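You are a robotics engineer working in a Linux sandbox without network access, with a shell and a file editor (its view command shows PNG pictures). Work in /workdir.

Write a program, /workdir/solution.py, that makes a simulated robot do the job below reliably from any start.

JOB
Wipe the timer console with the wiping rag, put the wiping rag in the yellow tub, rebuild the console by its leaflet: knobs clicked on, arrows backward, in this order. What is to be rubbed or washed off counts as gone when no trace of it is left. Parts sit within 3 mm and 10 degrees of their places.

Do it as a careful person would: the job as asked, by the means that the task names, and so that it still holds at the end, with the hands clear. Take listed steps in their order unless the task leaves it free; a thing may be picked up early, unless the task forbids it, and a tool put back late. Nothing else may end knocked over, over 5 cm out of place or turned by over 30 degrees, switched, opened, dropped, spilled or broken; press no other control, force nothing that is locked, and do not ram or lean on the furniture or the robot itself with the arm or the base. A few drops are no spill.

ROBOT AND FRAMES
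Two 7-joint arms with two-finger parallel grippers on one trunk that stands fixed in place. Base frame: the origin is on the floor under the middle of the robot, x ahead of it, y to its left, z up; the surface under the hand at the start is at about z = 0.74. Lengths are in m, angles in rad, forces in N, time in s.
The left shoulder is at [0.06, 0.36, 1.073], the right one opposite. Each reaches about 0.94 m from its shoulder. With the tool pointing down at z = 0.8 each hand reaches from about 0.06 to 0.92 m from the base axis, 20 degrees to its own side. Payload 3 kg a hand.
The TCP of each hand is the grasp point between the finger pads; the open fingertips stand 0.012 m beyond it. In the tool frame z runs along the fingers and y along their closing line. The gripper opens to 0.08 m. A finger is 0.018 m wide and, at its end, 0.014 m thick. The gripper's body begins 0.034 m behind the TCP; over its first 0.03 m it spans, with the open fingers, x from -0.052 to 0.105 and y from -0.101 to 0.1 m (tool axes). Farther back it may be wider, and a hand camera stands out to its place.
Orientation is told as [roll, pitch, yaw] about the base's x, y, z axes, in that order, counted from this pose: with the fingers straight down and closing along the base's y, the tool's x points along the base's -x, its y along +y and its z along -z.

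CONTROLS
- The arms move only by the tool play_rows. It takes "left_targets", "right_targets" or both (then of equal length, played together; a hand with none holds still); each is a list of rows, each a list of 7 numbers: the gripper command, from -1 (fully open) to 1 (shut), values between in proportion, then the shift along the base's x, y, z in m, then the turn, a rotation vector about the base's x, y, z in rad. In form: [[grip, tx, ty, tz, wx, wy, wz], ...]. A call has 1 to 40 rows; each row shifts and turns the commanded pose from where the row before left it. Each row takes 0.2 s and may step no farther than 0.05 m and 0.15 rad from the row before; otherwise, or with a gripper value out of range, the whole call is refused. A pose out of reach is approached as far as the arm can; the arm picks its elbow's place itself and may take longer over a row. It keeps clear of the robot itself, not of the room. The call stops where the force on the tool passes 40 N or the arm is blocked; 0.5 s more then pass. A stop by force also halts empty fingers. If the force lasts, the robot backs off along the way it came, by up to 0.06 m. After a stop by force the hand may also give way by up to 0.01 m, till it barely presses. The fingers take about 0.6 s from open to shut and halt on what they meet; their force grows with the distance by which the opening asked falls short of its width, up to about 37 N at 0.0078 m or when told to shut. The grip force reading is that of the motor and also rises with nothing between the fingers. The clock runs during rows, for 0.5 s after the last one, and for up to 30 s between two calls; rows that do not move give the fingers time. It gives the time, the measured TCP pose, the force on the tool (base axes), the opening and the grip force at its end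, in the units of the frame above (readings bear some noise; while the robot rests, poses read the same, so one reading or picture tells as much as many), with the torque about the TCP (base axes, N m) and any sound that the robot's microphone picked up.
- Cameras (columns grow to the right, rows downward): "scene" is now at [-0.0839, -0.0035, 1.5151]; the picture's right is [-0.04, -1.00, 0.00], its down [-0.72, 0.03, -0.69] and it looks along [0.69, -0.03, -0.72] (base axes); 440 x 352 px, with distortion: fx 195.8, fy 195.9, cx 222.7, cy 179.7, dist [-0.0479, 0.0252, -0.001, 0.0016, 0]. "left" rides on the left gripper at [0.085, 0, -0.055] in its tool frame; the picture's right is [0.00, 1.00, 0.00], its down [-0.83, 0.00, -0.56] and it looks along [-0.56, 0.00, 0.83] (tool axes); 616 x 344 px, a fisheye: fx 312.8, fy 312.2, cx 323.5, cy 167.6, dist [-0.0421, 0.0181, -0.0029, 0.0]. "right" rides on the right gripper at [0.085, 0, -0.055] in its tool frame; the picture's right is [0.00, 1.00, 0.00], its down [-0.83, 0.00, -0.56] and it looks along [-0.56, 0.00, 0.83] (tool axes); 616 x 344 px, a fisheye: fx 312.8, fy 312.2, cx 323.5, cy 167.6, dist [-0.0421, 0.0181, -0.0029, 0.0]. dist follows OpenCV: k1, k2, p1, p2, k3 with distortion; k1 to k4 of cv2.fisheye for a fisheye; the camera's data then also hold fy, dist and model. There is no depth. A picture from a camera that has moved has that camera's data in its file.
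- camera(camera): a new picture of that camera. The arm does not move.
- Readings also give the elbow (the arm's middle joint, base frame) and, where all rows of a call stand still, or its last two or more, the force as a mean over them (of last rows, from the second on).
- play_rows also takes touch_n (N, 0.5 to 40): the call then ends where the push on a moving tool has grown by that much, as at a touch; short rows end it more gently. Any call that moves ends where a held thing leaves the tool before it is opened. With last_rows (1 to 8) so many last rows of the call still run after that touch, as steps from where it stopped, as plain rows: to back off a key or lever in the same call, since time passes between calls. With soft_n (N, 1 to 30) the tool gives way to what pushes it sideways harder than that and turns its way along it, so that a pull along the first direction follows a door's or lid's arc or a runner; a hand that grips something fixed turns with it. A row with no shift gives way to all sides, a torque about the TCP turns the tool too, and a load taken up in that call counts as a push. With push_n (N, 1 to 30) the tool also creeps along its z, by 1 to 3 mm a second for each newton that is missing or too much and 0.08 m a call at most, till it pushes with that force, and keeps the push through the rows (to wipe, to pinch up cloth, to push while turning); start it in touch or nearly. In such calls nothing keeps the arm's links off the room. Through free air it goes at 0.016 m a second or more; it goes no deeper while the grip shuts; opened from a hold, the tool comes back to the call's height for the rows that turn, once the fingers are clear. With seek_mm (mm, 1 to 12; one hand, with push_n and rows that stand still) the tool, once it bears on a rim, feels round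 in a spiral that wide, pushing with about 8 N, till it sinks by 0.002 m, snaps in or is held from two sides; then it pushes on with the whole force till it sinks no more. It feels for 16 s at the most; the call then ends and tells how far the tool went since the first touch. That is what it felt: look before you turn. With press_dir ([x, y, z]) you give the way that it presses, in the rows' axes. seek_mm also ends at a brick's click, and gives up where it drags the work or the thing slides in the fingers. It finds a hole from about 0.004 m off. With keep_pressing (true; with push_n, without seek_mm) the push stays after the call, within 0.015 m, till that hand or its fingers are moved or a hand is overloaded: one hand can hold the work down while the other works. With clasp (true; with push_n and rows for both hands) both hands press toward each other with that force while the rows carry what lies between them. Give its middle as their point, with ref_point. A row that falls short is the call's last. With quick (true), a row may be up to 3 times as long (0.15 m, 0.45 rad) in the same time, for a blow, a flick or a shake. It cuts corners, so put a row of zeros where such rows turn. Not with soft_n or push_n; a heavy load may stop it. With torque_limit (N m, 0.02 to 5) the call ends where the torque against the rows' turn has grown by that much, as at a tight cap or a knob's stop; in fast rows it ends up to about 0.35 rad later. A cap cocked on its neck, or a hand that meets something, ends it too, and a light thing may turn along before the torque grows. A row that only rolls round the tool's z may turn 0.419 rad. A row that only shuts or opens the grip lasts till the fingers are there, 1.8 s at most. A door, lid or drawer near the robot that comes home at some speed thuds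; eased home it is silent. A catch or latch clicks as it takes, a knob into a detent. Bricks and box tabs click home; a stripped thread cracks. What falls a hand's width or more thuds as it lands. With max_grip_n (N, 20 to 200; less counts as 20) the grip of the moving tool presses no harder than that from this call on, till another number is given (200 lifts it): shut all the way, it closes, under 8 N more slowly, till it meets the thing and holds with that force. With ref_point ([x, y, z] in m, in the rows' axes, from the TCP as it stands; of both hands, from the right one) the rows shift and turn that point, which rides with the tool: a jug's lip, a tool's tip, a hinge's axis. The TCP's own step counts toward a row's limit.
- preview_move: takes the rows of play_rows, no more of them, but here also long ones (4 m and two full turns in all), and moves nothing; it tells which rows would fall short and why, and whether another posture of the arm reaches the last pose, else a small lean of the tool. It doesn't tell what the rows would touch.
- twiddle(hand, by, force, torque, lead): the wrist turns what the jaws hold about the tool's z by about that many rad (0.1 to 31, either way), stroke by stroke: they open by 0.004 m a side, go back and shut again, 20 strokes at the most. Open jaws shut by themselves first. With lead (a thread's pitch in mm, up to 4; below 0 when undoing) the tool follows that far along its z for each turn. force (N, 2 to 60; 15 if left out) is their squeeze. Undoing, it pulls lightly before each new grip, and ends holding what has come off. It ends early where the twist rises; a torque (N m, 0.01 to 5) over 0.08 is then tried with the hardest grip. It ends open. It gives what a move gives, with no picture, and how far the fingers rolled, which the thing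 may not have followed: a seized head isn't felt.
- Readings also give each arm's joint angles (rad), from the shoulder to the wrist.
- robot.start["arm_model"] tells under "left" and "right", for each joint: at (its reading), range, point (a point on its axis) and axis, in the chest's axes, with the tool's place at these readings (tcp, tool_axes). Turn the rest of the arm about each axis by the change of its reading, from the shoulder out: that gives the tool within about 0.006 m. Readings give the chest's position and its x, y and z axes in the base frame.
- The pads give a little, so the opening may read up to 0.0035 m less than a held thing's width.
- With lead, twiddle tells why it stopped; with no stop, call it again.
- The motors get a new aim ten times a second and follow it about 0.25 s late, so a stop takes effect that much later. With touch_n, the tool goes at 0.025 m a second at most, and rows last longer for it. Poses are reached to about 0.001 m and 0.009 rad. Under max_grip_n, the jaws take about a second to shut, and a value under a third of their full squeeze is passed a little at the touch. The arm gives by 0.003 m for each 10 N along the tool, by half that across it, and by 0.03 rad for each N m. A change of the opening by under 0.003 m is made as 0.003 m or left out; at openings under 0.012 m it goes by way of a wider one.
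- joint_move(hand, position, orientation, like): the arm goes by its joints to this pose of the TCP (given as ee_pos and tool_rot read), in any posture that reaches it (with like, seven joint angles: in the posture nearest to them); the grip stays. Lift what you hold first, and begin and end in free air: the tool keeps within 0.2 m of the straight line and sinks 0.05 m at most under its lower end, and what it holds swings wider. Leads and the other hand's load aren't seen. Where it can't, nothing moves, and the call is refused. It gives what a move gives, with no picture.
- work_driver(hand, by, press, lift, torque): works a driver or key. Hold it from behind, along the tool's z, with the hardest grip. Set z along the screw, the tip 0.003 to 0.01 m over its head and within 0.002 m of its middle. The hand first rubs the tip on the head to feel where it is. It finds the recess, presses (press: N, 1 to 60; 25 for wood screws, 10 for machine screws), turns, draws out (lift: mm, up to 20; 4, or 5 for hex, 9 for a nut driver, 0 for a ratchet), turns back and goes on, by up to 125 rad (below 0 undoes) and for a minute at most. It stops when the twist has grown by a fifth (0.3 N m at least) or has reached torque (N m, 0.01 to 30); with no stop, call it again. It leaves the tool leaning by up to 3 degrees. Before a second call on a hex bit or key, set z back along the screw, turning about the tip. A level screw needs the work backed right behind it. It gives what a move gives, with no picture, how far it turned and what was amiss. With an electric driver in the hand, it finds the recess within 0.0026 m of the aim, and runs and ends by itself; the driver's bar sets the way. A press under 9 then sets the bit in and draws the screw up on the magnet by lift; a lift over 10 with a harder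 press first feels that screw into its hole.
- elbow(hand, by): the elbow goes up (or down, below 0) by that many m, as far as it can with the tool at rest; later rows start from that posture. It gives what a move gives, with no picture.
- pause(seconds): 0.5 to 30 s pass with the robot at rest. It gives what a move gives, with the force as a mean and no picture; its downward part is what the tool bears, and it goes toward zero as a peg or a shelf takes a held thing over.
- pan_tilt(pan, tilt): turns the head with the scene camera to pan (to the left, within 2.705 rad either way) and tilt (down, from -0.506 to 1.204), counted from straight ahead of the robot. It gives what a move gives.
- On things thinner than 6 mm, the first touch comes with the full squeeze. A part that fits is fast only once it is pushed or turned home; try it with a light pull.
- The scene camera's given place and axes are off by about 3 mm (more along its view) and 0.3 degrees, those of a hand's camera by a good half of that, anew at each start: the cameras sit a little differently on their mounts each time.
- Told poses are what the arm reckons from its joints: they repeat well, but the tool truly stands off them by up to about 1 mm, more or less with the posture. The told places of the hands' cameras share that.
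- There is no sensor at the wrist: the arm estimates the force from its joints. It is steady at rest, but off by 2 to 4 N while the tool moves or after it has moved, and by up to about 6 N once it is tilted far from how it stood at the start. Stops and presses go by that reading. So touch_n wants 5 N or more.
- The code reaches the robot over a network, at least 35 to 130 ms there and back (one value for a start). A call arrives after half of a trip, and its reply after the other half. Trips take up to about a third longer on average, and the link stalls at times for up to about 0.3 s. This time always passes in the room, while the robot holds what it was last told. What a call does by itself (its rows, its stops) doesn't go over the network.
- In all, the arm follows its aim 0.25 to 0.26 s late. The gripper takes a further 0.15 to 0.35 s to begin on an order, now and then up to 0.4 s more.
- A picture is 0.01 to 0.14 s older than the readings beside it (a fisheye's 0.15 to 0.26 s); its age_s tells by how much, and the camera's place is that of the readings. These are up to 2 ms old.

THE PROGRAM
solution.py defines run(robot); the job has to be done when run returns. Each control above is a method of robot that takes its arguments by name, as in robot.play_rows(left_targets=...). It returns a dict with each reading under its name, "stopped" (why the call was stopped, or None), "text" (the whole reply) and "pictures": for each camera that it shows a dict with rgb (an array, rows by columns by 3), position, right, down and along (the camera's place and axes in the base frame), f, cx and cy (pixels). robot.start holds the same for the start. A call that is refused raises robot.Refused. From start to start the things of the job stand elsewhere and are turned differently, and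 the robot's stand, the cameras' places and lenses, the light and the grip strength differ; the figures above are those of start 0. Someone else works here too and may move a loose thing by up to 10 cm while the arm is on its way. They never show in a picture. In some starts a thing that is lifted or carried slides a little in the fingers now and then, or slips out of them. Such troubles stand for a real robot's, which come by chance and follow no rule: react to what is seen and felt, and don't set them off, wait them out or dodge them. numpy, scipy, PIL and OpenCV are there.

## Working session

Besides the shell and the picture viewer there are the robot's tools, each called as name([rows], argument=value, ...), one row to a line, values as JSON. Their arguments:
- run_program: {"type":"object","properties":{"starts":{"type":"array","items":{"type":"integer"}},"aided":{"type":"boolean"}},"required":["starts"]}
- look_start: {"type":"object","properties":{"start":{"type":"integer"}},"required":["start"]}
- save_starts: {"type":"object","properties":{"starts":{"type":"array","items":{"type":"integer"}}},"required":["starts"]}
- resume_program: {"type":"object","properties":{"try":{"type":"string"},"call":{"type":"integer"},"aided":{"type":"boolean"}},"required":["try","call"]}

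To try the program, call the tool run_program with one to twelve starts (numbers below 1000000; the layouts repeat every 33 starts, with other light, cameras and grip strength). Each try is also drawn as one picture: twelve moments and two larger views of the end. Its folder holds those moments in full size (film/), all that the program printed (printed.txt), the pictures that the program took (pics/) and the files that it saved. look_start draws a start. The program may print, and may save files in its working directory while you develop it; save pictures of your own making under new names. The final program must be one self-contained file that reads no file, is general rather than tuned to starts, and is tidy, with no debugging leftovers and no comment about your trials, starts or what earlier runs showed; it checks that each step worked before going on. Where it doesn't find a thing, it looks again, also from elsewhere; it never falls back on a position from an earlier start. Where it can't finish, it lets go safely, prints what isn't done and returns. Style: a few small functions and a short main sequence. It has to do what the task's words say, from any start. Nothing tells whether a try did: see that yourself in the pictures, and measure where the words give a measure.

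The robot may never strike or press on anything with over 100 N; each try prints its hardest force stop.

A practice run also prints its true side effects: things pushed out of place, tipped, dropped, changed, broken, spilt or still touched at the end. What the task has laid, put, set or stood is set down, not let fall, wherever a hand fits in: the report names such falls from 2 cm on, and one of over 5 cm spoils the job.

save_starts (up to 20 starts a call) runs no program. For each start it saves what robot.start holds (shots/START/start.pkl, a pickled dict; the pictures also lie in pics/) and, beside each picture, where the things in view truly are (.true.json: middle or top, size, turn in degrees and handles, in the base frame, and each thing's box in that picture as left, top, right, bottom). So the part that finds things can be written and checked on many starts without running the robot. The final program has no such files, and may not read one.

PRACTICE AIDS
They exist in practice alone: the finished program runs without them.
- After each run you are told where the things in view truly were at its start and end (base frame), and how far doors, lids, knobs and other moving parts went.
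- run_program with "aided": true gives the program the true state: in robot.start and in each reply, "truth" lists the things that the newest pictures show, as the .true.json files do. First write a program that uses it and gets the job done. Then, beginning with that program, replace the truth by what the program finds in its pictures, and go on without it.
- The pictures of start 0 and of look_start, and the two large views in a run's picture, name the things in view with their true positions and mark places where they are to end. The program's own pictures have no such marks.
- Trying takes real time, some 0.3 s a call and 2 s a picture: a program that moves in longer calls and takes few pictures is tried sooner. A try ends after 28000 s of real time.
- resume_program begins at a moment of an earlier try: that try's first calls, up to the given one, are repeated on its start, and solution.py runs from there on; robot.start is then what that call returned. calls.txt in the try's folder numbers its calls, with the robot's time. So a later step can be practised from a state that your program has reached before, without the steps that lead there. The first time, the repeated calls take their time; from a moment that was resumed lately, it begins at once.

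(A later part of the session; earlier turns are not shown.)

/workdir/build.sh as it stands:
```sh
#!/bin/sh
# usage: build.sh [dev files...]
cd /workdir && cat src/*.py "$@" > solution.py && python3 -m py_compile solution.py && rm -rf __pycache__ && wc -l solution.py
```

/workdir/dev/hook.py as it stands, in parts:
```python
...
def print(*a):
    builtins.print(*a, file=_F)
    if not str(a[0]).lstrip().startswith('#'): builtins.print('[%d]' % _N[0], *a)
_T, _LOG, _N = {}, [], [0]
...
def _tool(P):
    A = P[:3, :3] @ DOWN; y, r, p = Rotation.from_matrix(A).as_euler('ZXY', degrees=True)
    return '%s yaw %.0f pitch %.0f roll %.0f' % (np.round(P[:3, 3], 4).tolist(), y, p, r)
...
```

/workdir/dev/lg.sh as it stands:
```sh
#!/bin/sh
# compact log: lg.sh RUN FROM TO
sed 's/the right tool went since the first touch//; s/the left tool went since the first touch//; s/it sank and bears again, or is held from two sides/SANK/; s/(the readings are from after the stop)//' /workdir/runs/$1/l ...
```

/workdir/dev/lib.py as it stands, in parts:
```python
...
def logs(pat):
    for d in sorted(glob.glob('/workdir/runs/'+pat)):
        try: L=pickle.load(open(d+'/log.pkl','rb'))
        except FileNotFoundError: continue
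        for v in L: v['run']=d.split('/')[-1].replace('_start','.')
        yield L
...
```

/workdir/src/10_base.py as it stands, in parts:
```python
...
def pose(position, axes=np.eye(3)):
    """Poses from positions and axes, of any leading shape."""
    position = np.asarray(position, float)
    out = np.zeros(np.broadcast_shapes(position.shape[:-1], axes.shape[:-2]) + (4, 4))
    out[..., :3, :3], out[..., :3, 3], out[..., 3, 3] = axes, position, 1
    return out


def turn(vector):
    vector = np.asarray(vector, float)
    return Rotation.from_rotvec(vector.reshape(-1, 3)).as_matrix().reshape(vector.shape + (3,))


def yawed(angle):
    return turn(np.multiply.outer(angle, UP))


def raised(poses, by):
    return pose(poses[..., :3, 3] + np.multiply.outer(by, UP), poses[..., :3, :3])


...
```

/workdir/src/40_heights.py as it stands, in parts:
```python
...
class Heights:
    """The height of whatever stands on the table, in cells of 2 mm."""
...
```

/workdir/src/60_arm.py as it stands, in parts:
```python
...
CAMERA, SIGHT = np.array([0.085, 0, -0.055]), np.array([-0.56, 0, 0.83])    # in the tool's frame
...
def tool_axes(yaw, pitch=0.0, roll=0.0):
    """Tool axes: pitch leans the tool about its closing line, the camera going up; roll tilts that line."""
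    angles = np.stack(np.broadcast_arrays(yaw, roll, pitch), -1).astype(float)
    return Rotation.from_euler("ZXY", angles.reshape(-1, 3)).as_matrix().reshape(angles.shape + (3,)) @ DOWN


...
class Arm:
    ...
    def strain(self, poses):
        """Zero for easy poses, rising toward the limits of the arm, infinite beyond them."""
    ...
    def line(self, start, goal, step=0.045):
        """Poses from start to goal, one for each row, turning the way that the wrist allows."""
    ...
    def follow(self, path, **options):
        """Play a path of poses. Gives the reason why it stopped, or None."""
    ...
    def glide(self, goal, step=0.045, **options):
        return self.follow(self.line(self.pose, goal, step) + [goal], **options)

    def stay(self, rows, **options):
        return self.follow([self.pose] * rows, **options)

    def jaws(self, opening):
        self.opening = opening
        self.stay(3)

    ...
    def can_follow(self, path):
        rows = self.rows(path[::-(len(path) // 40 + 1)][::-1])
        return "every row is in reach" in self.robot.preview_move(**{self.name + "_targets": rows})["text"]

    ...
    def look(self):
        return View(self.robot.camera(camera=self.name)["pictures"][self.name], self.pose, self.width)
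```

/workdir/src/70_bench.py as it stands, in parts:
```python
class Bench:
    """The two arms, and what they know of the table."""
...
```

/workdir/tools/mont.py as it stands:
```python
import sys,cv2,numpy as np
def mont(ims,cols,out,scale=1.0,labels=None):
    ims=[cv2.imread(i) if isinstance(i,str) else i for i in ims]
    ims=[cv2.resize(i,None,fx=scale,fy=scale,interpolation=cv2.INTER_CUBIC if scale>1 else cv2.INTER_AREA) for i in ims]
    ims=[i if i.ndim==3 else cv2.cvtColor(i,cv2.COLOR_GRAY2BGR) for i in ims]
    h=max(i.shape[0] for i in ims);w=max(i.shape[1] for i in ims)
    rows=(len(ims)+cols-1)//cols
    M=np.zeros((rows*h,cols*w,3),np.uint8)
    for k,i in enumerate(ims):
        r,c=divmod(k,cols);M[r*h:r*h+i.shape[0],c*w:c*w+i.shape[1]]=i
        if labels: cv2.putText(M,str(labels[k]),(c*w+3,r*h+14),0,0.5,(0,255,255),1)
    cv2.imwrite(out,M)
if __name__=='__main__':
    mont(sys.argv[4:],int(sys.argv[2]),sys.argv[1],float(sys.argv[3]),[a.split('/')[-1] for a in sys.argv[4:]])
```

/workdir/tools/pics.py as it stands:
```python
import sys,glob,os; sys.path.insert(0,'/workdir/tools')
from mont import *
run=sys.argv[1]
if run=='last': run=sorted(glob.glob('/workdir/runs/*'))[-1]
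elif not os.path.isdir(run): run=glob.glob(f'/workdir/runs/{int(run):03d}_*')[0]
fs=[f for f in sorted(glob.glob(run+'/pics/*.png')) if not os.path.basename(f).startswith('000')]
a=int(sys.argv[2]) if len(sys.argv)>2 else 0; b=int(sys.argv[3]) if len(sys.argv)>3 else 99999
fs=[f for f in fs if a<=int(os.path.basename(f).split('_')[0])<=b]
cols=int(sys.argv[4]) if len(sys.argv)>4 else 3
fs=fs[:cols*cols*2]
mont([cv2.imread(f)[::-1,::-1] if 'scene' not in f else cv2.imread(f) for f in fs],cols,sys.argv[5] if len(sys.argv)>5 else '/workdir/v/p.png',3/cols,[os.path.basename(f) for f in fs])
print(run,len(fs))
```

View /workdir/v/p.png

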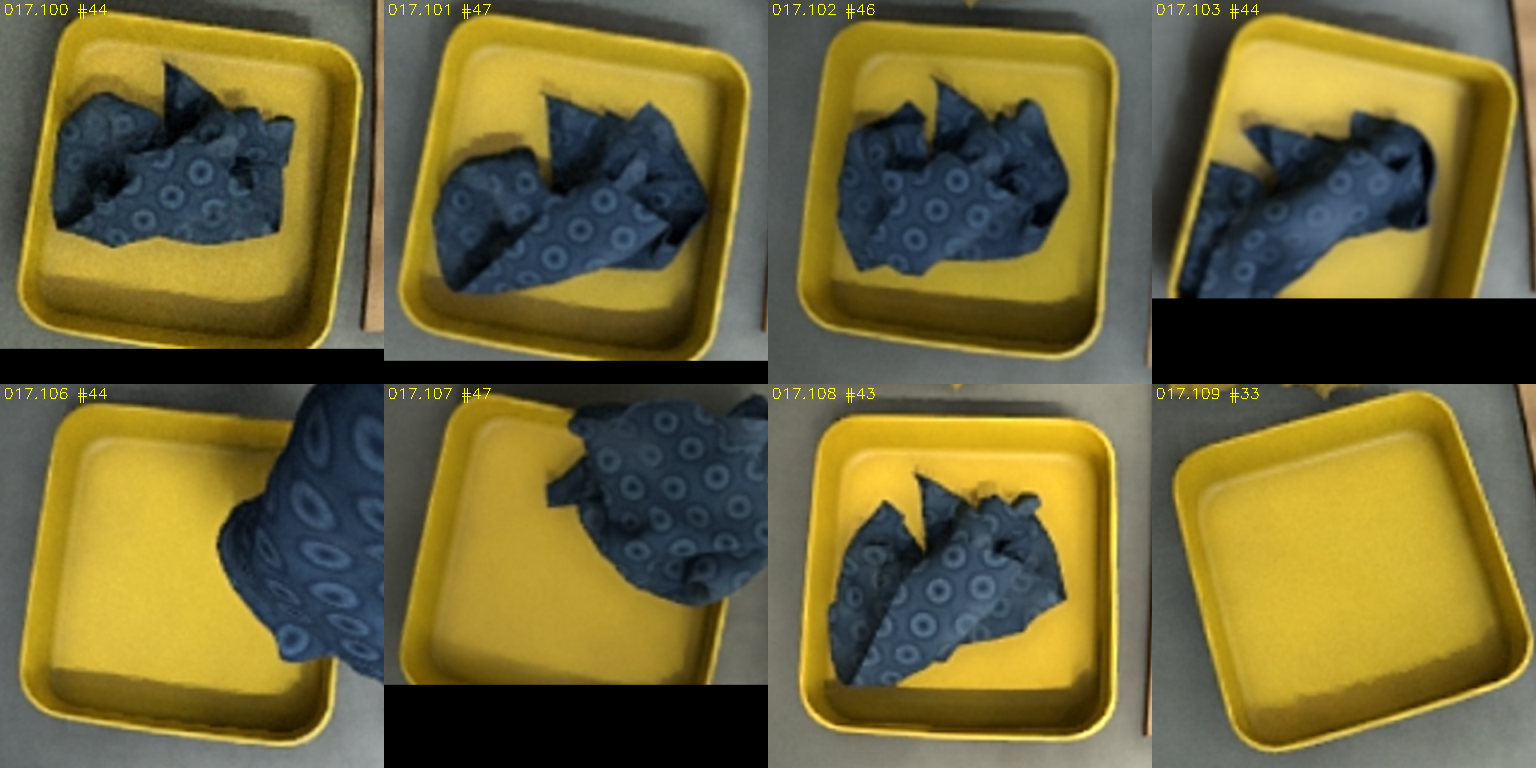

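```bash
cd /workdir/dev; python3 - <<'E'
from lib import *
ims=[];lab=[]
for L in logs('017_start10[67]'):
    for v in L:
        if 28<=v['n']<=57 and v['hand']=='left':
            ims.append(v['pic']['rgb'][::-1,::-1,::-1].copy()); lab.append(f"{v['run']} #{v['n']} w{v['opening']}")
            print(v['run'],v['n'],np.round(v['tool'][:3,3],3),[(t.get('centre'),t.get('top_z')) for t in v['truth'] if t['name']=='wiping rag'])
mont(ims,3,'/workdir/v/p.png',0.85,lab)
E
```

```text
017.106 35 [0.643 0.276 0.978] [([0.643, 0.285, 0.957], 1.006)]
017.106 44 [0.662 0.24  1.12 ] [([0.653, 0.201, 0.986], 1.13)]
017.106 46 [0.518 0.305 1.119] [([0.514, 0.264, 0.985], 1.13)]
017.107 38 [0.594 0.226 0.978] [([0.593, 0.236, 0.958], 1.006)]
017.107 47 [0.695 0.186 1.121] [([0.645, 0.173, 0.785], 0.838)]
017.107 49 [0.518 0.307 1.12 ] [([0.645, 0.173, 0.785], 0.838)]
```

View /workdir/v/p.png

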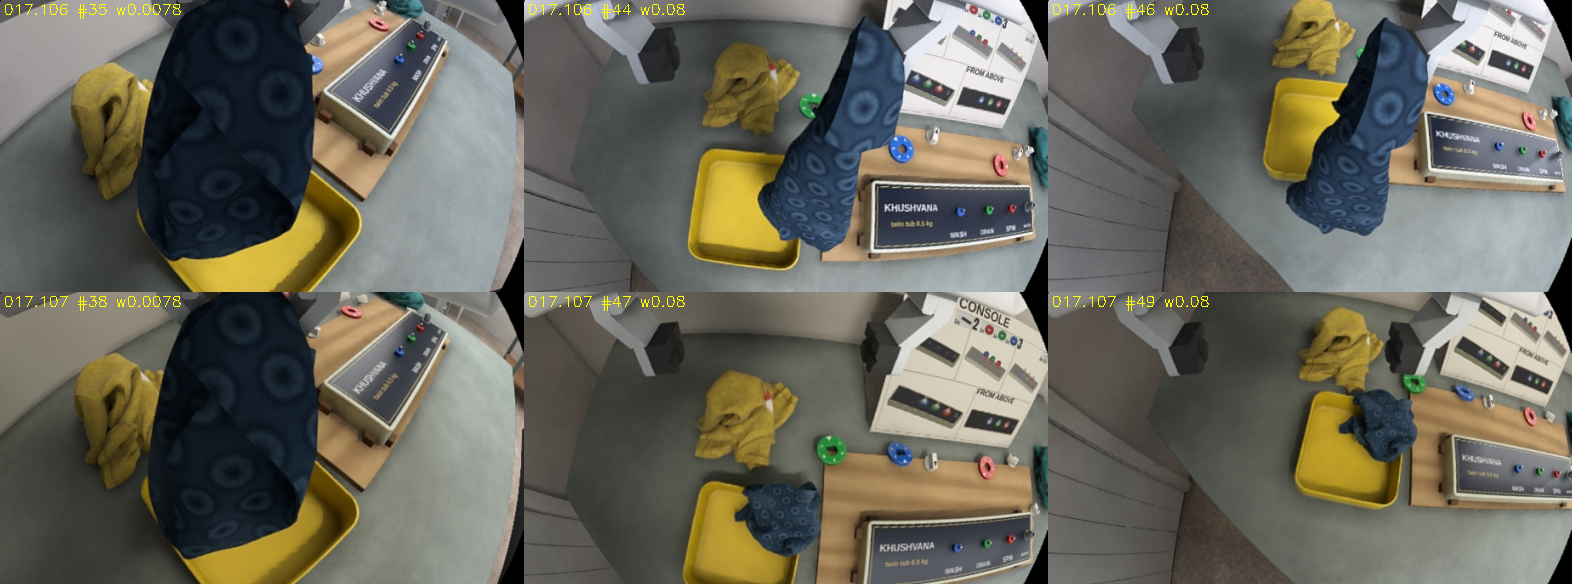

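```bash
cd /workdir; cat dev/parts_only.py; cat > dev/t_snag.py <<'E'

def _main(robot):
    b = Bench(robot); R, L = b.arms
    H = Heights()
    L.glide(raised(L.pose, 0.10), 0.02)
    L.look()
    # look at the left hand from the right hand's camera
    p = L.pose[:3, 3] - [0, 0, 0.0]
    for yaw, pitch in ((np.radians(-90), -0.6), (np.radians(-130), -0.6)):
        A = tool_axes(yaw + np.pi, pitch)
        g = pose(p - A @ CAMERA - 0.30 * (A @ SIGHT), A)
        print(_tool(g), R.strain(g), R.can_follow(R.line(R.pose, g)))
    robot.camera(camera='scene')
    L.jaws(0.0); L.look(); L.jaws(0.08); L.stay(5); L.look()
E
./build.sh dev/hook.py dev/t_snag.py; sed -n 36,46p runs/017_start106/calls.txt
```

```text
def _main(robot):
    bench = Bench(robot); bench.survey()
    for kind, boss in [(b, b) for b in BOSSES] + [("knob", b) for b in BOSSES]:
        if not attempt(bench, mount, kind, boss): print('GAVE UP', kind, boss)
1343 solution.py
36 87.2 s preview_move
37 88.5 s play_rows
38 91.0 s play_rows
39 93.6 s play_rows
40 99.6 s play_rows
41 101.0 s play_rows
42 102.6 s play_rows
43 105.0 s play_rows
44 105.1 s camera
45 107.0 s play_rows
46 107.0 s camera
```

resume_program(try="runs/017_start106", call=42, aided=true)

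```text
start 106: the program ran to its end; ended at 110 s after 10 calls; force stops 0; side effects: wiping rag is still touched; picture: runs/018_start106/film.png
truly, at the start (base frame, m): wiping rag middle [0.67, 0.472, 0.756], its own corners [[0.74, 0.447, 0.742], [0.743, 0.525, 0.755], [0.601, 0.494, 0.741], [0.694, 0.482, 0.76]], 23% lying open; timer console middle [0.64, -0.15, 0.785], turned -90.0 degrees; rag tub top [0.642, 0.277, 0.744], turned -91.0 degrees; blue dial middle [0.773, 0.0, 0.756], turned -55.0 degrees; green dial middle [0.852, 0.176, 0.744], turned -93.0 degrees; red dial middle [0.756, -0.299, 0.756], turned 171.0 degrees; timer knob middle [0.807, -0.081, 0.763], turned -116.0 degrees; timer knob middle [0.79, -0.385, 0.763], turned -138.0 degrees; timer knob middle [0.805, -0.447, 0.763], turned -8.0 degrees; yellow tub middle [0.642, 0.277, 0.767], turned -91.0 degrees; yellow t-shirt middle [0.876, 0.306, 0.775], its own corners (two of the hem, then the upper outer ends) [[0.971, 0.32, 0.742], [0.885, 0.34, 0.742], [0.799, 0.373, 0.741], [0.915, 0.219, 0.741]], the middle of its top edge [0.79, 0.256, 0.749], 22% lying open
truly, at the end (base frame, m): wiping rag middle [0.624, 0.268, 0.812], its own corners [[0.691, 0.213, 0.774], [0.707, 0.301, 0.756], [0.583, 0.325, 0.745], [0.6, 0.284, 0.904]], 19% lying open; timer console middle [0.64, -0.15, 0.785], turned -90.0 degrees; blue dial middle [0.773, 0.0, 0.756], turned -55.0 degrees; green dial middle [0.852, 0.176, 0.744], turned -93.0 degrees; red dial middle [0.756, -0.299, 0.756], turned 171.0 degrees; timer knob middle [0.807, -0.081, 0.763], turned -116.0 degrees; timer knob middle [0.79, -0.385, 0.763], turned -138.0 degrees; timer knob middle [0.805,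 -0.447, 0.763], turned -8.0 degrees; yellow tub middle [0.642, 0.277, 0.767], turned -91.0 degrees; yellow t-shirt middle [0.876, 0.306, 0.775], its own corners (two of the hem, then the upper outer ends) [[0.971, 0.32, 0.742], [0.885, 0.34, 0.742], [0.799, 0.373, 0.741], [0.915, 0.219, 0.741]], the middle of its top edge [0.79, 0.256, 0.749], 22% lying open
[3] [0.6403, 0.0998, 1.0405] yaw 90 pitch -34 roll 0 0.0 True
[4] [0.5259, 0.1414, 1.0405] yaw 50 pitch -34 roll -0 0.0 True
[10] calls 10 pictures 3 lowest elbow 1.351 cpu 1
```

```bash
cd /workdir; ls runs/018_start106/pics runs/018_start106/film; python3 tools/pics.py last 0 20 2; ls -t v | head -3
```

```text
runs/018_start106/film:
00_0s.png
01_6s.png
02_17s.png
03_23s.png
04_38s.png
05_43s.png
06_60s.png
07_69s.png
08_85s.png
09_91s.png
10_105s.png
11_110s.png

runs/018_start106/pics:
059_left.json
059_left.png
062_scene.json
062_scene.png
064_left.json
064_left.png
067_left.json
067_left.png
p.png
q.png
a.pngTraceback (most recent call last):
  File "/workdir/tools/pics.py", line 11, in <module>
    mont([cv2.imread(f)[::-1,::-1] if 'scene' not in f else cv2.imread(f) for f in fs],cols,sys.argv[5] if len(sys.argv)>5 else '/workdir/v/p.png',3/cols,[os.path.basename(f) for f in fs])
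    ~~~~^^^^^^^^^^^^^^^^^^^^^^^^^^^^^^^^^^^^^^^^^^^^^^^^^^^^^^^^^^^^^^^^^^^^^^^^^^^^^^^^^^^^^^^^^^^^^^^^^^^^^^^^^^^^^^^^^^^^^^^^^^^^^^^^^^^^^^^^^^^^^^^^^^^^^^^^^^^^^^^^^^^^^^^^^^^^^^^^^^^^
  File "/workdir/tools/mont.py", line 6, in mont
    h=max(i.shape[0] for i in ims);w=max(i.shape[1] for i in ims)
ValueError: max() iterable argument is empty
```

```bash
cd /workdir; python3 tools/pics.py last 0 99 2
```

```text
/workdir/runs/018_start106 4
```

View /workdir/v/p.png

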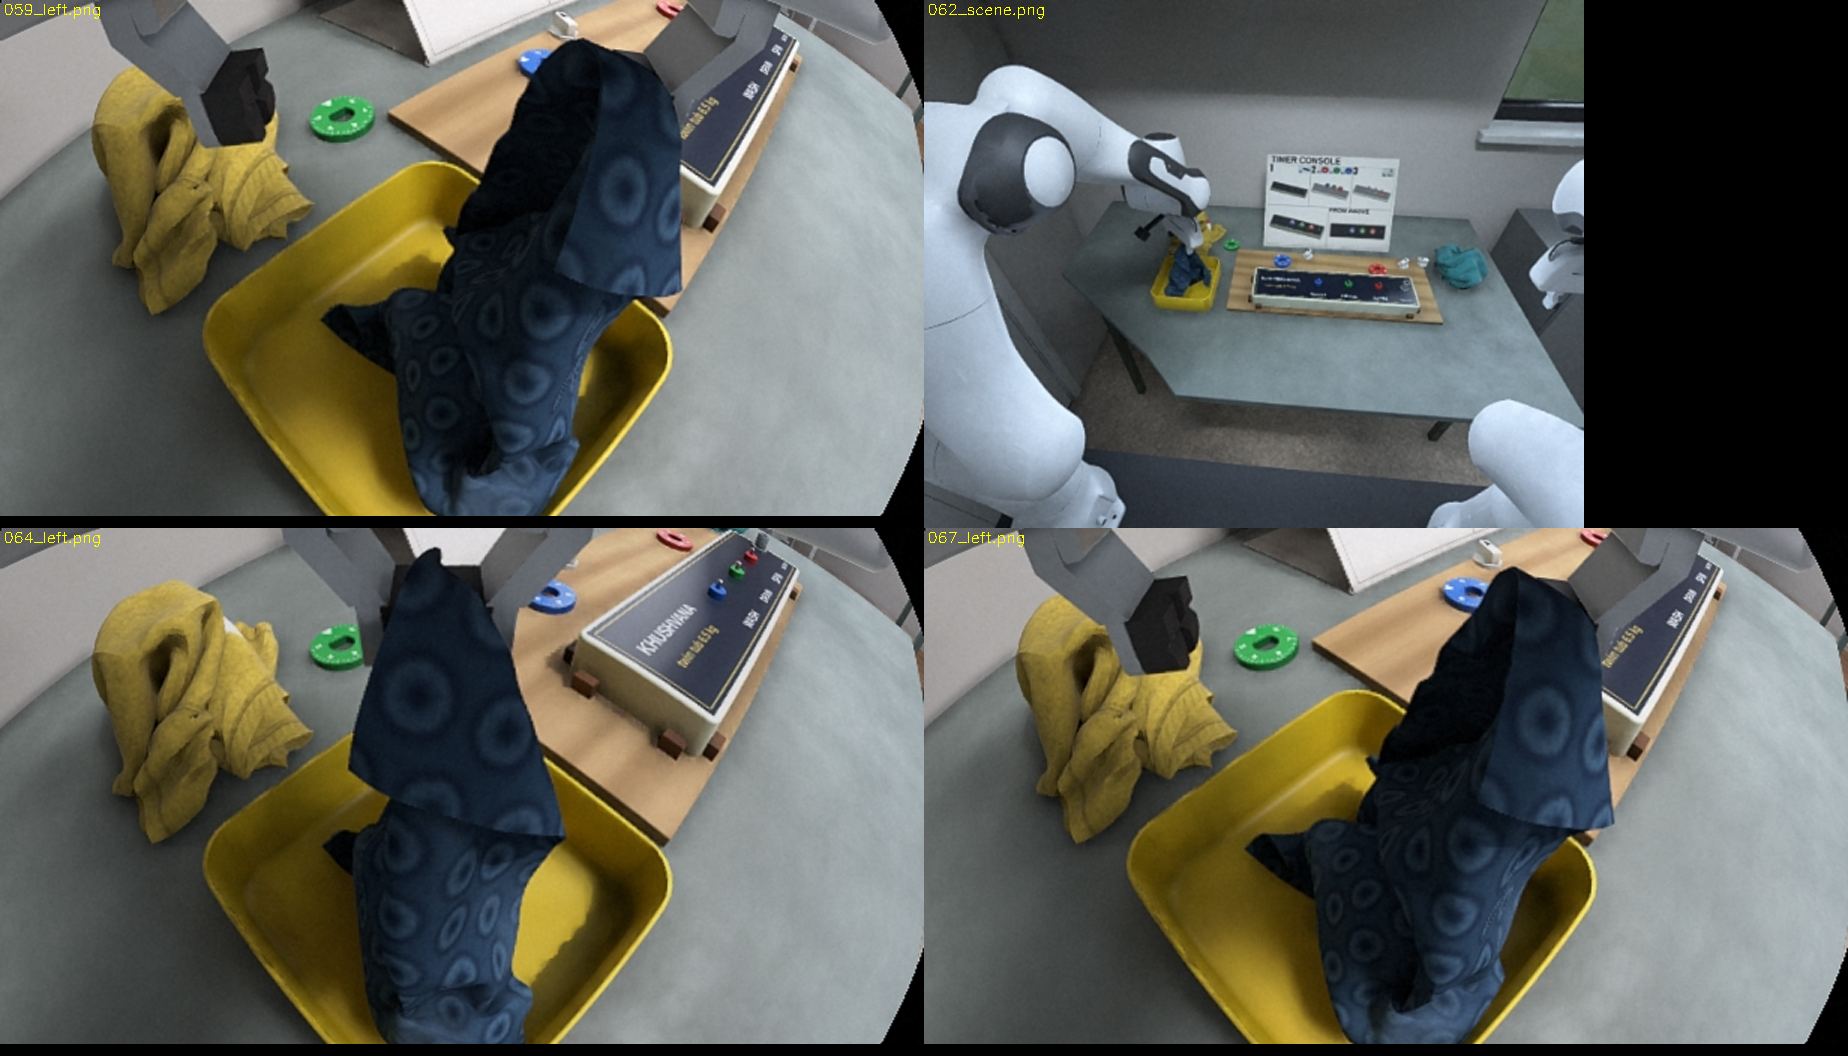

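```bash
cd /workdir; cat > dev/t_snag.py <<'E'

def _state(L, tag):
    L.look()
    t = [t for t in _T['now'] if t['name'] == 'wiping rag']
    print(tag, [(q.get('centre'), q.get('top_z')) for q in t])
    return t and t[0].get('top_z', 0) > 0.86
def _main(robot):
    b = Bench(robot); R, L = b.arms
    low = raised(L.pose, 0.828 - L.pose[2, 3]); high = raised(low, 0.10)
    def twist():
        for a in (1.2, -1.2, 0): L.glide(low @ pose([0, 0, 0], yawed(a)))
    def roll():
        mid = raised(low, 0.04); L.glide(mid)
        for a in (0.7, -0.7, 0): L.glide(mid @ pose([0, 0, 0], turn([a, 0, 0])))
    def pitch():
        mid = raised(low, 0.03); L.glide(mid)
        for a in (0.6, -0.5, 0): L.glide(mid @ pose([0, 0, 0], turn([0, a, 0])))
    def shake():
        L.follow([raised(low, z) for z in (0.1, 0, 0.1, 0, 0.1, 0, 0)], quick=True)
    def flick():
        L.follow([low @ pose([0, y, 0]) for y in (0.03, -0.03, 0.03, -0.03, 0.03, -0.03, 0, 0)], quick=True)
    for name in ORDER:
        L.glide(low, 0.02); locals()[name](); L.glide(high, 0.02)
        if not _state(L, name): break
E
echo "ORDER=['flick','shake','twist','roll','pitch']" > dev/t_order.py; ./build.sh dev/hook.py dev/t_snag.py dev/t_order.py
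```

```text
1354 solution.py
```

resume_program(try="runs/017_start106", call=42, aided=true)

```text
start 106: the program ran to its end; ended at 115 s after 8 calls; force stops 0; side effects: none; picture: runs/019_start106/film.png
truly, at the start (base frame, m): wiping rag middle [0.67, 0.472, 0.756], its own corners [[0.74, 0.447, 0.742], [0.743, 0.525, 0.755], [0.601, 0.494, 0.741], [0.694, 0.482, 0.76]], 23% lying open; timer console middle [0.64, -0.15, 0.785], turned -90.0 degrees; rag tub top [0.642, 0.277, 0.744], turned -91.0 degrees; blue dial middle [0.773, 0.0, 0.756], turned -55.0 degrees; green dial middle [0.852, 0.176, 0.744], turned -93.0 degrees; red dial middle [0.756, -0.299, 0.756], turned 171.0 degrees; timer knob middle [0.807, -0.081, 0.763], turned -116.0 degrees; timer knob middle [0.79, -0.385, 0.763], turned -138.0 degrees; timer knob middle [0.805, -0.447, 0.763], turned -8.0 degrees; yellow tub middle [0.642, 0.277, 0.767], turned -91.0 degrees; yellow t-shirt middle [0.876, 0.306, 0.775], its own corners (two of the hem, then the upper outer ends) [[0.971, 0.32, 0.742], [0.885, 0.34, 0.742], [0.799, 0.373, 0.741], [0.915, 0.219, 0.741]], the middle of its top edge [0.79, 0.256, 0.749], 22% lying open
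truly, at the end (base frame, m): wiping rag middle [0.624, 0.257, 0.763], its own corners [[0.673, 0.2, 0.749], [0.708, 0.282, 0.759], [0.577, 0.344, 0.745], [0.646, 0.284, 0.766]], 20% lying open; timer console middle [0.64, -0.15, 0.785], turned -90.0 degrees; rag tub top [0.642, 0.277, 0.744], turned -91.0 degrees; blue dial middle [0.773, 0.0, 0.756], turned -55.0 degrees; green dial middle [0.852, 0.176, 0.744], turned -93.0 degrees; red dial middle [0.756, -0.299, 0.756], turned 171.0 degrees; timer knob middle [0.807, -0.081, 0.763], turned -116.0 degrees; timer knob middle [0.79, -0.385, 0.763], turned -138.0 degrees; timer knob middle [0.805, -0.447, 0.763], turned -8.0 degrees; yellow tub middle [0.642, 0.277, 0.767], turned -91.0 degrees; yellow t-shirt middle [0.876, 0.306, 0.775], its own corners (two of the hem, then the upper outer ends) [[0.971, 0.32, 0.742], [0.885, 0.34, 0.742], [0.799, 0.373, 0.741], [0.915, 0.219, 0.741]], the middle of its top edge [0.79, 0.256, 0.749], 22% lying open
[4] flick [([0.625, 0.265, 0.813], 0.939)]
[8] shake [([0.624, 0.257, 0.763], 0.801)]
[8] calls 8 pictures 2 lowest elbow 1.3129 cpu 1
```

```bash
cd /workdir; echo "ORDER=['twist','roll','pitch','shake']" > dev/t_order.py; ./build.sh dev/hook.py dev/t_snag.py dev/t_order.py
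```

```text
1354 solution.py
```

resume_program(try="runs/017_start106", call=42, aided=true)

```text
start 106: the program ran to its end; ended at 115 s after 6 calls; force stops 0; side effects: none; picture: runs/020_start106/film.png
truly, at the start (base frame, m): wiping rag middle [0.67, 0.472, 0.756], its own corners [[0.74, 0.447, 0.742], [0.743, 0.525, 0.755], [0.601, 0.494, 0.741], [0.694, 0.482, 0.76]], 23% lying open; timer console middle [0.64, -0.15, 0.785], turned -90.0 degrees; rag tub top [0.642, 0.277, 0.744], turned -91.0 degrees; blue dial middle [0.773, 0.0, 0.756], turned -55.0 degrees; green dial middle [0.852, 0.176, 0.744], turned -93.0 degrees; red dial middle [0.756, -0.299, 0.756], turned 171.0 degrees; timer knob middle [0.807, -0.081, 0.763], turned -116.0 degrees; timer knob middle [0.79, -0.385, 0.763], turned -138.0 degrees; timer knob middle [0.805, -0.447, 0.763], turned -8.0 degrees; yellow tub middle [0.642, 0.277, 0.767], turned -91.0 degrees; yellow t-shirt middle [0.876, 0.306, 0.775], its own corners (two of the hem, then the upper outer ends) [[0.971, 0.32, 0.742], [0.885, 0.34, 0.742], [0.799, 0.373, 0.741], [0.915, 0.219, 0.741]], the middle of its top edge [0.79, 0.256, 0.749], 22% lying open
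truly, at the end (base frame, m): wiping rag middle [0.64, 0.261, 0.758], its own corners [[0.688, 0.206, 0.747], [0.714, 0.292, 0.76], [0.682, 0.33, 0.745], [0.584, 0.204, 0.768]], 26% lying open; timer console middle [0.64, -0.15, 0.785], turned -90.0 degrees; rag tub top [0.642, 0.277, 0.744], turned -91.0 degrees; blue dial middle [0.773, 0.0, 0.756], turned -55.0 degrees; green dial middle [0.852, 0.176, 0.744], turned -93.0 degrees; red dial middle [0.756, -0.299, 0.756], turned 171.0 degrees; timer knob middle [0.807, -0.081, 0.763], turned -116.0 degrees; timer knob middle [0.79, -0.385, 0.763], turned -138.0 degrees; timer knob middle [0.805, -0.447, 0.763], turned -8.0 degrees; yellow tub middle [0.642, 0.277, 0.767], turned -91.0 degrees; yellow t-shirt middle [0.876, 0.306, 0.775], its own corners (two of the hem, then the upper outer ends) [[0.971, 0.32, 0.742], [0.885, 0.34, 0.742], [0.799, 0.373, 0.741], [0.915, 0.219, 0.741]], the middle of its top edge [0.79, 0.256, 0.749], 22% lying open
[6] twist [([0.64, 0.261, 0.758], 0.791)]
[6] calls 6 pictures 1 lowest elbow 1.3109 cpu 0
```

```bash
cd /workdir; echo "ORDER=['nothing','shake','twist','roll','pitch']" > dev/t_order.py; sed -i 's/^    for name in ORDER:/    def nothing(): pass\n    for name in ORDER:/' dev/t_snag.py; ./build.sh dev/hook.py dev/t_snag.py dev/t_order.py
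```

```text
1355 solution.py
```

resume_program(try="runs/017_start107", call=45, aided=true)

```text
start 107: the program ran to its end; ended at 109 s after 7 calls; force stops 0; side effects: none; picture: runs/021_start107/film.png
truly, at the start (base frame, m): wiping rag middle [0.62, 0.422, 0.756], its own corners [[0.69, 0.397, 0.742], [0.693, 0.475, 0.755], [0.551, 0.444, 0.741], [0.644, 0.431, 0.76]], 23% lying open; timer console middle [0.59, -0.2, 0.785], turned -90.0 degrees; rag tub top [0.598, 0.222, 0.744], turned -95.0 degrees; blue dial middle [0.779, -0.049, 0.755], turned 98.0 degrees; green dial middle [0.774, 0.089, 0.756], turned -75.0 degrees; red dial middle [0.763, -0.293, 0.756], turned 48.0 degrees; timer knob middle [0.765, -0.121, 0.763], turned 89.0 degrees; timer knob middle [0.786, -0.407, 0.758], turned -55.0 degrees; timer knob middle [0.657, -0.491, 0.763], turned 127.0 degrees; console parts board middle [0.645, -0.2, 0.753], turned -90.0 degrees; yellow tub middle [0.598, 0.222, 0.767], turned -95.0 degrees; yellow t-shirt middle [0.826, 0.256, 0.775], its own corners (two of the hem, then the upper outer ends) [[0.922, 0.27, 0.742], [0.835, 0.29, 0.742], [0.75, 0.323, 0.741], [0.865, 0.169, 0.741]], the middle of its top edge [0.74, 0.206, 0.749], 22% lying open; console leaflet middle [0.92, -0.2, 0.873], turned -90.0 degrees; teal t-shirt middle [0.739, -0.608, 0.769], its own corners (two of the hem, then the upper outer ends) [[0.793, -0.592, 0.741], [0.781, -0.655, 0.741], [0.747, -0.708, 0.742], [0.694, -0.592, 0.741]], the middle of its top edge [0.744, -0.662, 0.767], 21% lying open
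truly, at the end (base frame, m): wiping rag middle [0.57, 0.201, 0.763], its own corners [[0.617, 0.139, 0.753], [0.656, 0.181, 0.759], [0.583, 0.299, 0.745], [0.571, 0.238, 0.767]], 22% lying open; timer console middle [0.59, -0.2, 0.785], turned -90.0 degrees; rag tub top [0.598, 0.222, 0.744], turned -95.0 degrees; blue dial middle [0.779, -0.049, 0.755], turned 98.0 degrees; green dial middle [0.774, 0.089, 0.756], turned -75.0 degrees; red dial middle [0.763, -0.293, 0.756], turned 48.0 degrees; timer knob middle [0.765, -0.121, 0.763], turned 90.0 degrees; timer knob middle [0.787, -0.407, 0.758], turned -55.0 degrees; timer knob middle [0.657, -0.491, 0.763], turned 127.0 degrees; yellow tub middle [0.598, 0.222, 0.767], turned -95.0 degrees; yellow t-shirt middle [0.826, 0.256, 0.775], its own corners (two of the hem, then the upper outer ends) [[0.922, 0.27, 0.742], [0.835, 0.29, 0.742], [0.75, 0.323, 0.741], [0.865, 0.169, 0.741]], the middle of its top edge [0.74, 0.206, 0.749], 22% lying open
truly, parts that move: door turns from 0 (shut) to 100 (open) degrees: 0 at the start, 0 to 0 on the way, 0 at the end
[3] nothing [([0.585, 0.205, 0.816], 0.943)]
[7] shake [([0.57, 0.201, 0.763], 0.812)]
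[7] calls 7 pictures 2 lowest elbow 1.3261 cpu 1
```

```bash
cd /workdir; dev/lg.sh 017_start109 10 100 230; echo; grep -h -B3 -A1 "limit at" runs/017_start10[0239]/log.txt | cut -c1-220 | grep -v in_hand | tail -32
```

```text
#12 tub [0.187, 0.17, 0.162, 0.098, 0.222] [0.703 0.174]
#12 survey True [0.689, -0.252, 0.792] yaw -90 tilt 0 | err [-1.0, -1.6, 0.0] yaw 0 truetilt 0 {'red': [[0.82, -0.28]], 'green': [[0.87, 0.05]], 'blue': [[0.86, -0.11]], 'knob': [[0.84, -0.42], [0.79, -0.49], [0.79, -0.19], [0.91,
 #18 t29 l {'touch_n': 6} [0.7324, 0.3582, 0.7563] F [-0.3, -0.8, 2.7] w 0.08 TOUCH
#19 GRIP left rag [0.7326, 0.3585, 0.7579] yaw -45 pitch 0 roll 0 w 0.009 slant 180
 #23 t42 l {'touch_n': 6} [0.6891, -0.102, 0.8104] F [0.1, -0.9, 0.8] w 0.0085 TOUCH
 #24 t44 l {'push_n': 6} [0.6495, -0.0554, 0.8099] F [-0.2, -1.4, 0.5] w 0.0085 the force on the tool passed its limit at 40 N 
wipe: the rag caught on something
 #28 t52 l {'touch_n': 6} [0.4603, -0.1006, 0.7653] F [0.5, -1.1, -0.8] w 0.0085 
#42 tub [0.19, 0.166, 0.17, 0.094, 0.22] [0.704 0.175]
#42 survey True [0.689, -0.252, 0.792] yaw -90 tilt 0 | err [-1.2, -2.4, 0.0] yaw 0 truetilt 0 {'red': [[0.82, -0.28]], 'green': [[0.88, 0.05]], 'blue': [[0.86, -0.11]], 'knob': [[0.84, -0.42], [0.79, -0.49], [0.79, -0.19], [0.65,
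 #47 t83 r {'touch_n': 6} [0.4699, -0.0674, 0.7524] F [-0.7, -0.1, 0.3] w 0.08 TOUCH
#48 GRIP right rag [0.47, -0.0674, 0.7525] yaw 75 pitch 0 roll -0 w 0.0075 slant 180
 #52 t97 r {'touch_n': 6} [0.6887, -0.1023, 0.8044] F [0.4, -0.8, -0.3] w 0.0073 TOUCH
 #53 t99 r {'push_n': 6} [0.6886, -0.1015, 0.8044] F [-0.2, -0.9, -0.3] w 0.0073 the force on the tool passed its limit at 40 N 
wipe: the rag caught on something
 #57 t107 r {'touch_n': 6} [0.4981, -0.2722, 0.7655] F [0.6, -0.4, 0.1] w 0.0073 
#71 tub [0.176, 0.079, 0.224, 0.178, 0.161] [0.703 0.175]
#71 survey True [0.689, -0.252, 0.792] yaw -90 tilt 0 | err [-1.4, -1.9, 0.0] yaw 0 truetilt 0 {'red': [[0.82, -0.28]], 'green': [[0.88, 0.05]], 'blue': [[0.86, -0.11]], 'knob': [[0.84, -0.42], [0.79, -0.49], [0.79, -0.19], [0.3, 
 #77 t139 r {'touch_n': 6} [0.4943, -0.2815, 0.7557] F [0.9, -1.1, 1.1] w 0.08 TOUCH
#78 GRIP right rag [0.4942, -0.2823, 0.7565] yaw 45 pitch 0 roll 0 w 0.007 slant 180
 #82 t152 r {'touch_n': 6} [0.6891, -0.1018, 0.8099] F [1.1, 1.3, 1.6] w 0.0065 TOUCH
 #83 t160 r {'push_n': 6} [0.6806, -0.1384, 0.8083] F [1.1, 1.7, 5.9] w 0.0065 
 #84 t169 r {'push_n': 6} [0.7217, -0.0446, 0.8086] F [1.2, 0.1, 4.4] w 0.0065 
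 #85 t177 r {'push_n': 6} [0.6699, -0.1204, 0.8083] F [2.0, -0.1, 5.3] w 0.0065 
 #86 t182 r {'push_n': 6} [0.6444, -0.1584, 0.8085] F [2.8, 0.7, 6.5] w 0.0065 
#90 console [0.429] [0.689, -0.253, 0.792] yaw -90 tilt 0 | err [-0.6, -2.9, 0.0] yaw 0 truetilt 0
#90 dusty 8
#93 console [0.493] [0.688, -0.249, 0.792] yaw -90 tilt 0 | err [-1.7, 1.1, 0.0] yaw 0 truetilt 0
#93 dusty 0
#93 tub [0.0, 0.162] [0.701 0.178]
#97 sight_tub [0.05] [0.706 0.177] [[0.705, 0.176, 0.767]]
Done.
calls 290 pictures 56 lowest elbow 1.054 cpu 33

 #156 t267 r {'touch_n': 30} [0.6438, -0.2749, 0.8207] F [-1.8, 0.2, 0.8] w 0.0115 the force on the tool passed its limit at 40 N (the readings are from after the stop) heard: snap
#160 console [0.352] [0.638, -0.15, 0.792] yaw -90 tilt 0 | err [-3.0, 0.2, 0.0] yaw 0 truetilt 0
--
#148 aim green [0.5979, -0.3401, 0.8229] yaw -0 pitch -0 roll 0
 #150 t246 r {'touch_n': 7} [0.5975, -0.3402, 0.826] F [-0.9, 0.2, -0.6] w 0.0112 TOUCH
 #151 t248 r {'push_n': 9} [0.5976, -0.3401, 0.8256] F [-4.3, -0.2, 8.0] w 0.0112 
 #152 t252 r {'touch_n': 30} [0.5974, -0.3403, 0.824] F [-4.1, 1.3, 2.4] w 0.0112 the force on the tool passed its limit at 42 N (the readings are from after the stop) heard: snap
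#156 console [0.409] [0.592, -0.299, 0.792] yaw -90 tilt 0 | err [1.0, 1.0, 0.0] yaw 0 truetilt 0
--
 #18 t29 l {'touch_n': 6} [0.7324, 0.3582, 0.7563] F [-0.3, -0.8, 2.7] w 0.08 TOUCH
#19 GRIP left rag [0.7326, 0.3585, 0.7579] yaw -45 pitch 0 roll 0 w 0.009 slant 180
 #23 t42 l {'touch_n': 6} [0.6891, -0.102, 0.8104] F [0.1, -0.9, 0.8] w 0.0085 TOUCH
 #24 t44 l {'push_n': 6} [0.6495, -0.0554, 0.8099] F [-0.2, -1.4, 0.5] w 0.0085 the force on the tool passed its limit at 40 N (the readings are from after the stop)
wipe: the rag caught on something
--
 #47 t83 r {'touch_n': 6} [0.4699, -0.0674, 0.7524] F [-0.7, -0.1, 0.3] w 0.08 TOUCH
#48 GRIP right rag [0.47, -0.0674, 0.7525] yaw 75 pitch 0 roll -0 w 0.0075 slant 180
 #52 t97 r {'touch_n': 6} [0.6887, -0.1023, 0.8044] F [0.4, -0.8, -0.3] w 0.0073 TOUCH
 #53 t99 r {'push_n': 6} [0.6886, -0.1015, 0.8044] F [-0.2, -0.9, -0.3] w 0.0073 the force on the tool passed its limit at 40 N (the readings are from after the stop)
wipe: the rag caught on something
--
#230 aim red [0.6928, -0.3757, 0.8199] yaw 0 pitch -1 roll 0
 #232 t400 r {'touch_n': 7} [0.6918, -0.375, 0.83] F [0.3, 0.1, 0.0] w 0.0115 TOUCH
 #233 t402 r {'push_n': 9} [0.6924, -0.3754, 0.8225] F [-7.0, 1.3, 10.4] w 0.0115 
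 #234 t406 r {'touch_n': 30} [0.6929, -0.3752, 0.8198] F [0.4, -0.3, -4.5] w 0.0118 the force on the tool passed its limit at 50 N (the readings are from after the stop) heard: snap
#238 console [0.393] [0.688, -0.251, 0.792] yaw -90 tilt 0 | err [-3.4, -1.1, 0.0] yaw 0 truetilt 0
--
#281 aim blue [0.6944, -0.2052, 0.8195] yaw 0 pitch 1 roll 0
 #283 t477 r {'touch_n': 7} [0.694, -0.2049, 0.823] F [-1.7, 0.4, 0.4] w 0.0118 TOUCH
 #284 t479 r {'push_n': 9} [0.6941, -0.2048, 0.8226] F [-5.8, -0.4, 9.2] w 0.0118 
 #285 t483 r {'touch_n': 30} [0.6944, -0.205, 0.8197] F [-7.2, -0.4, 4.4] w 0.0118 the force on the tool passed its limit at 43 N (the readings are from after the stop) heard: snap
#289 console [0.364] [0.689, -0.251, 0.792] yaw -90 tilt 0 | err [-2.3, -0.6, 0.0] yaw 0 truetilt 0
```

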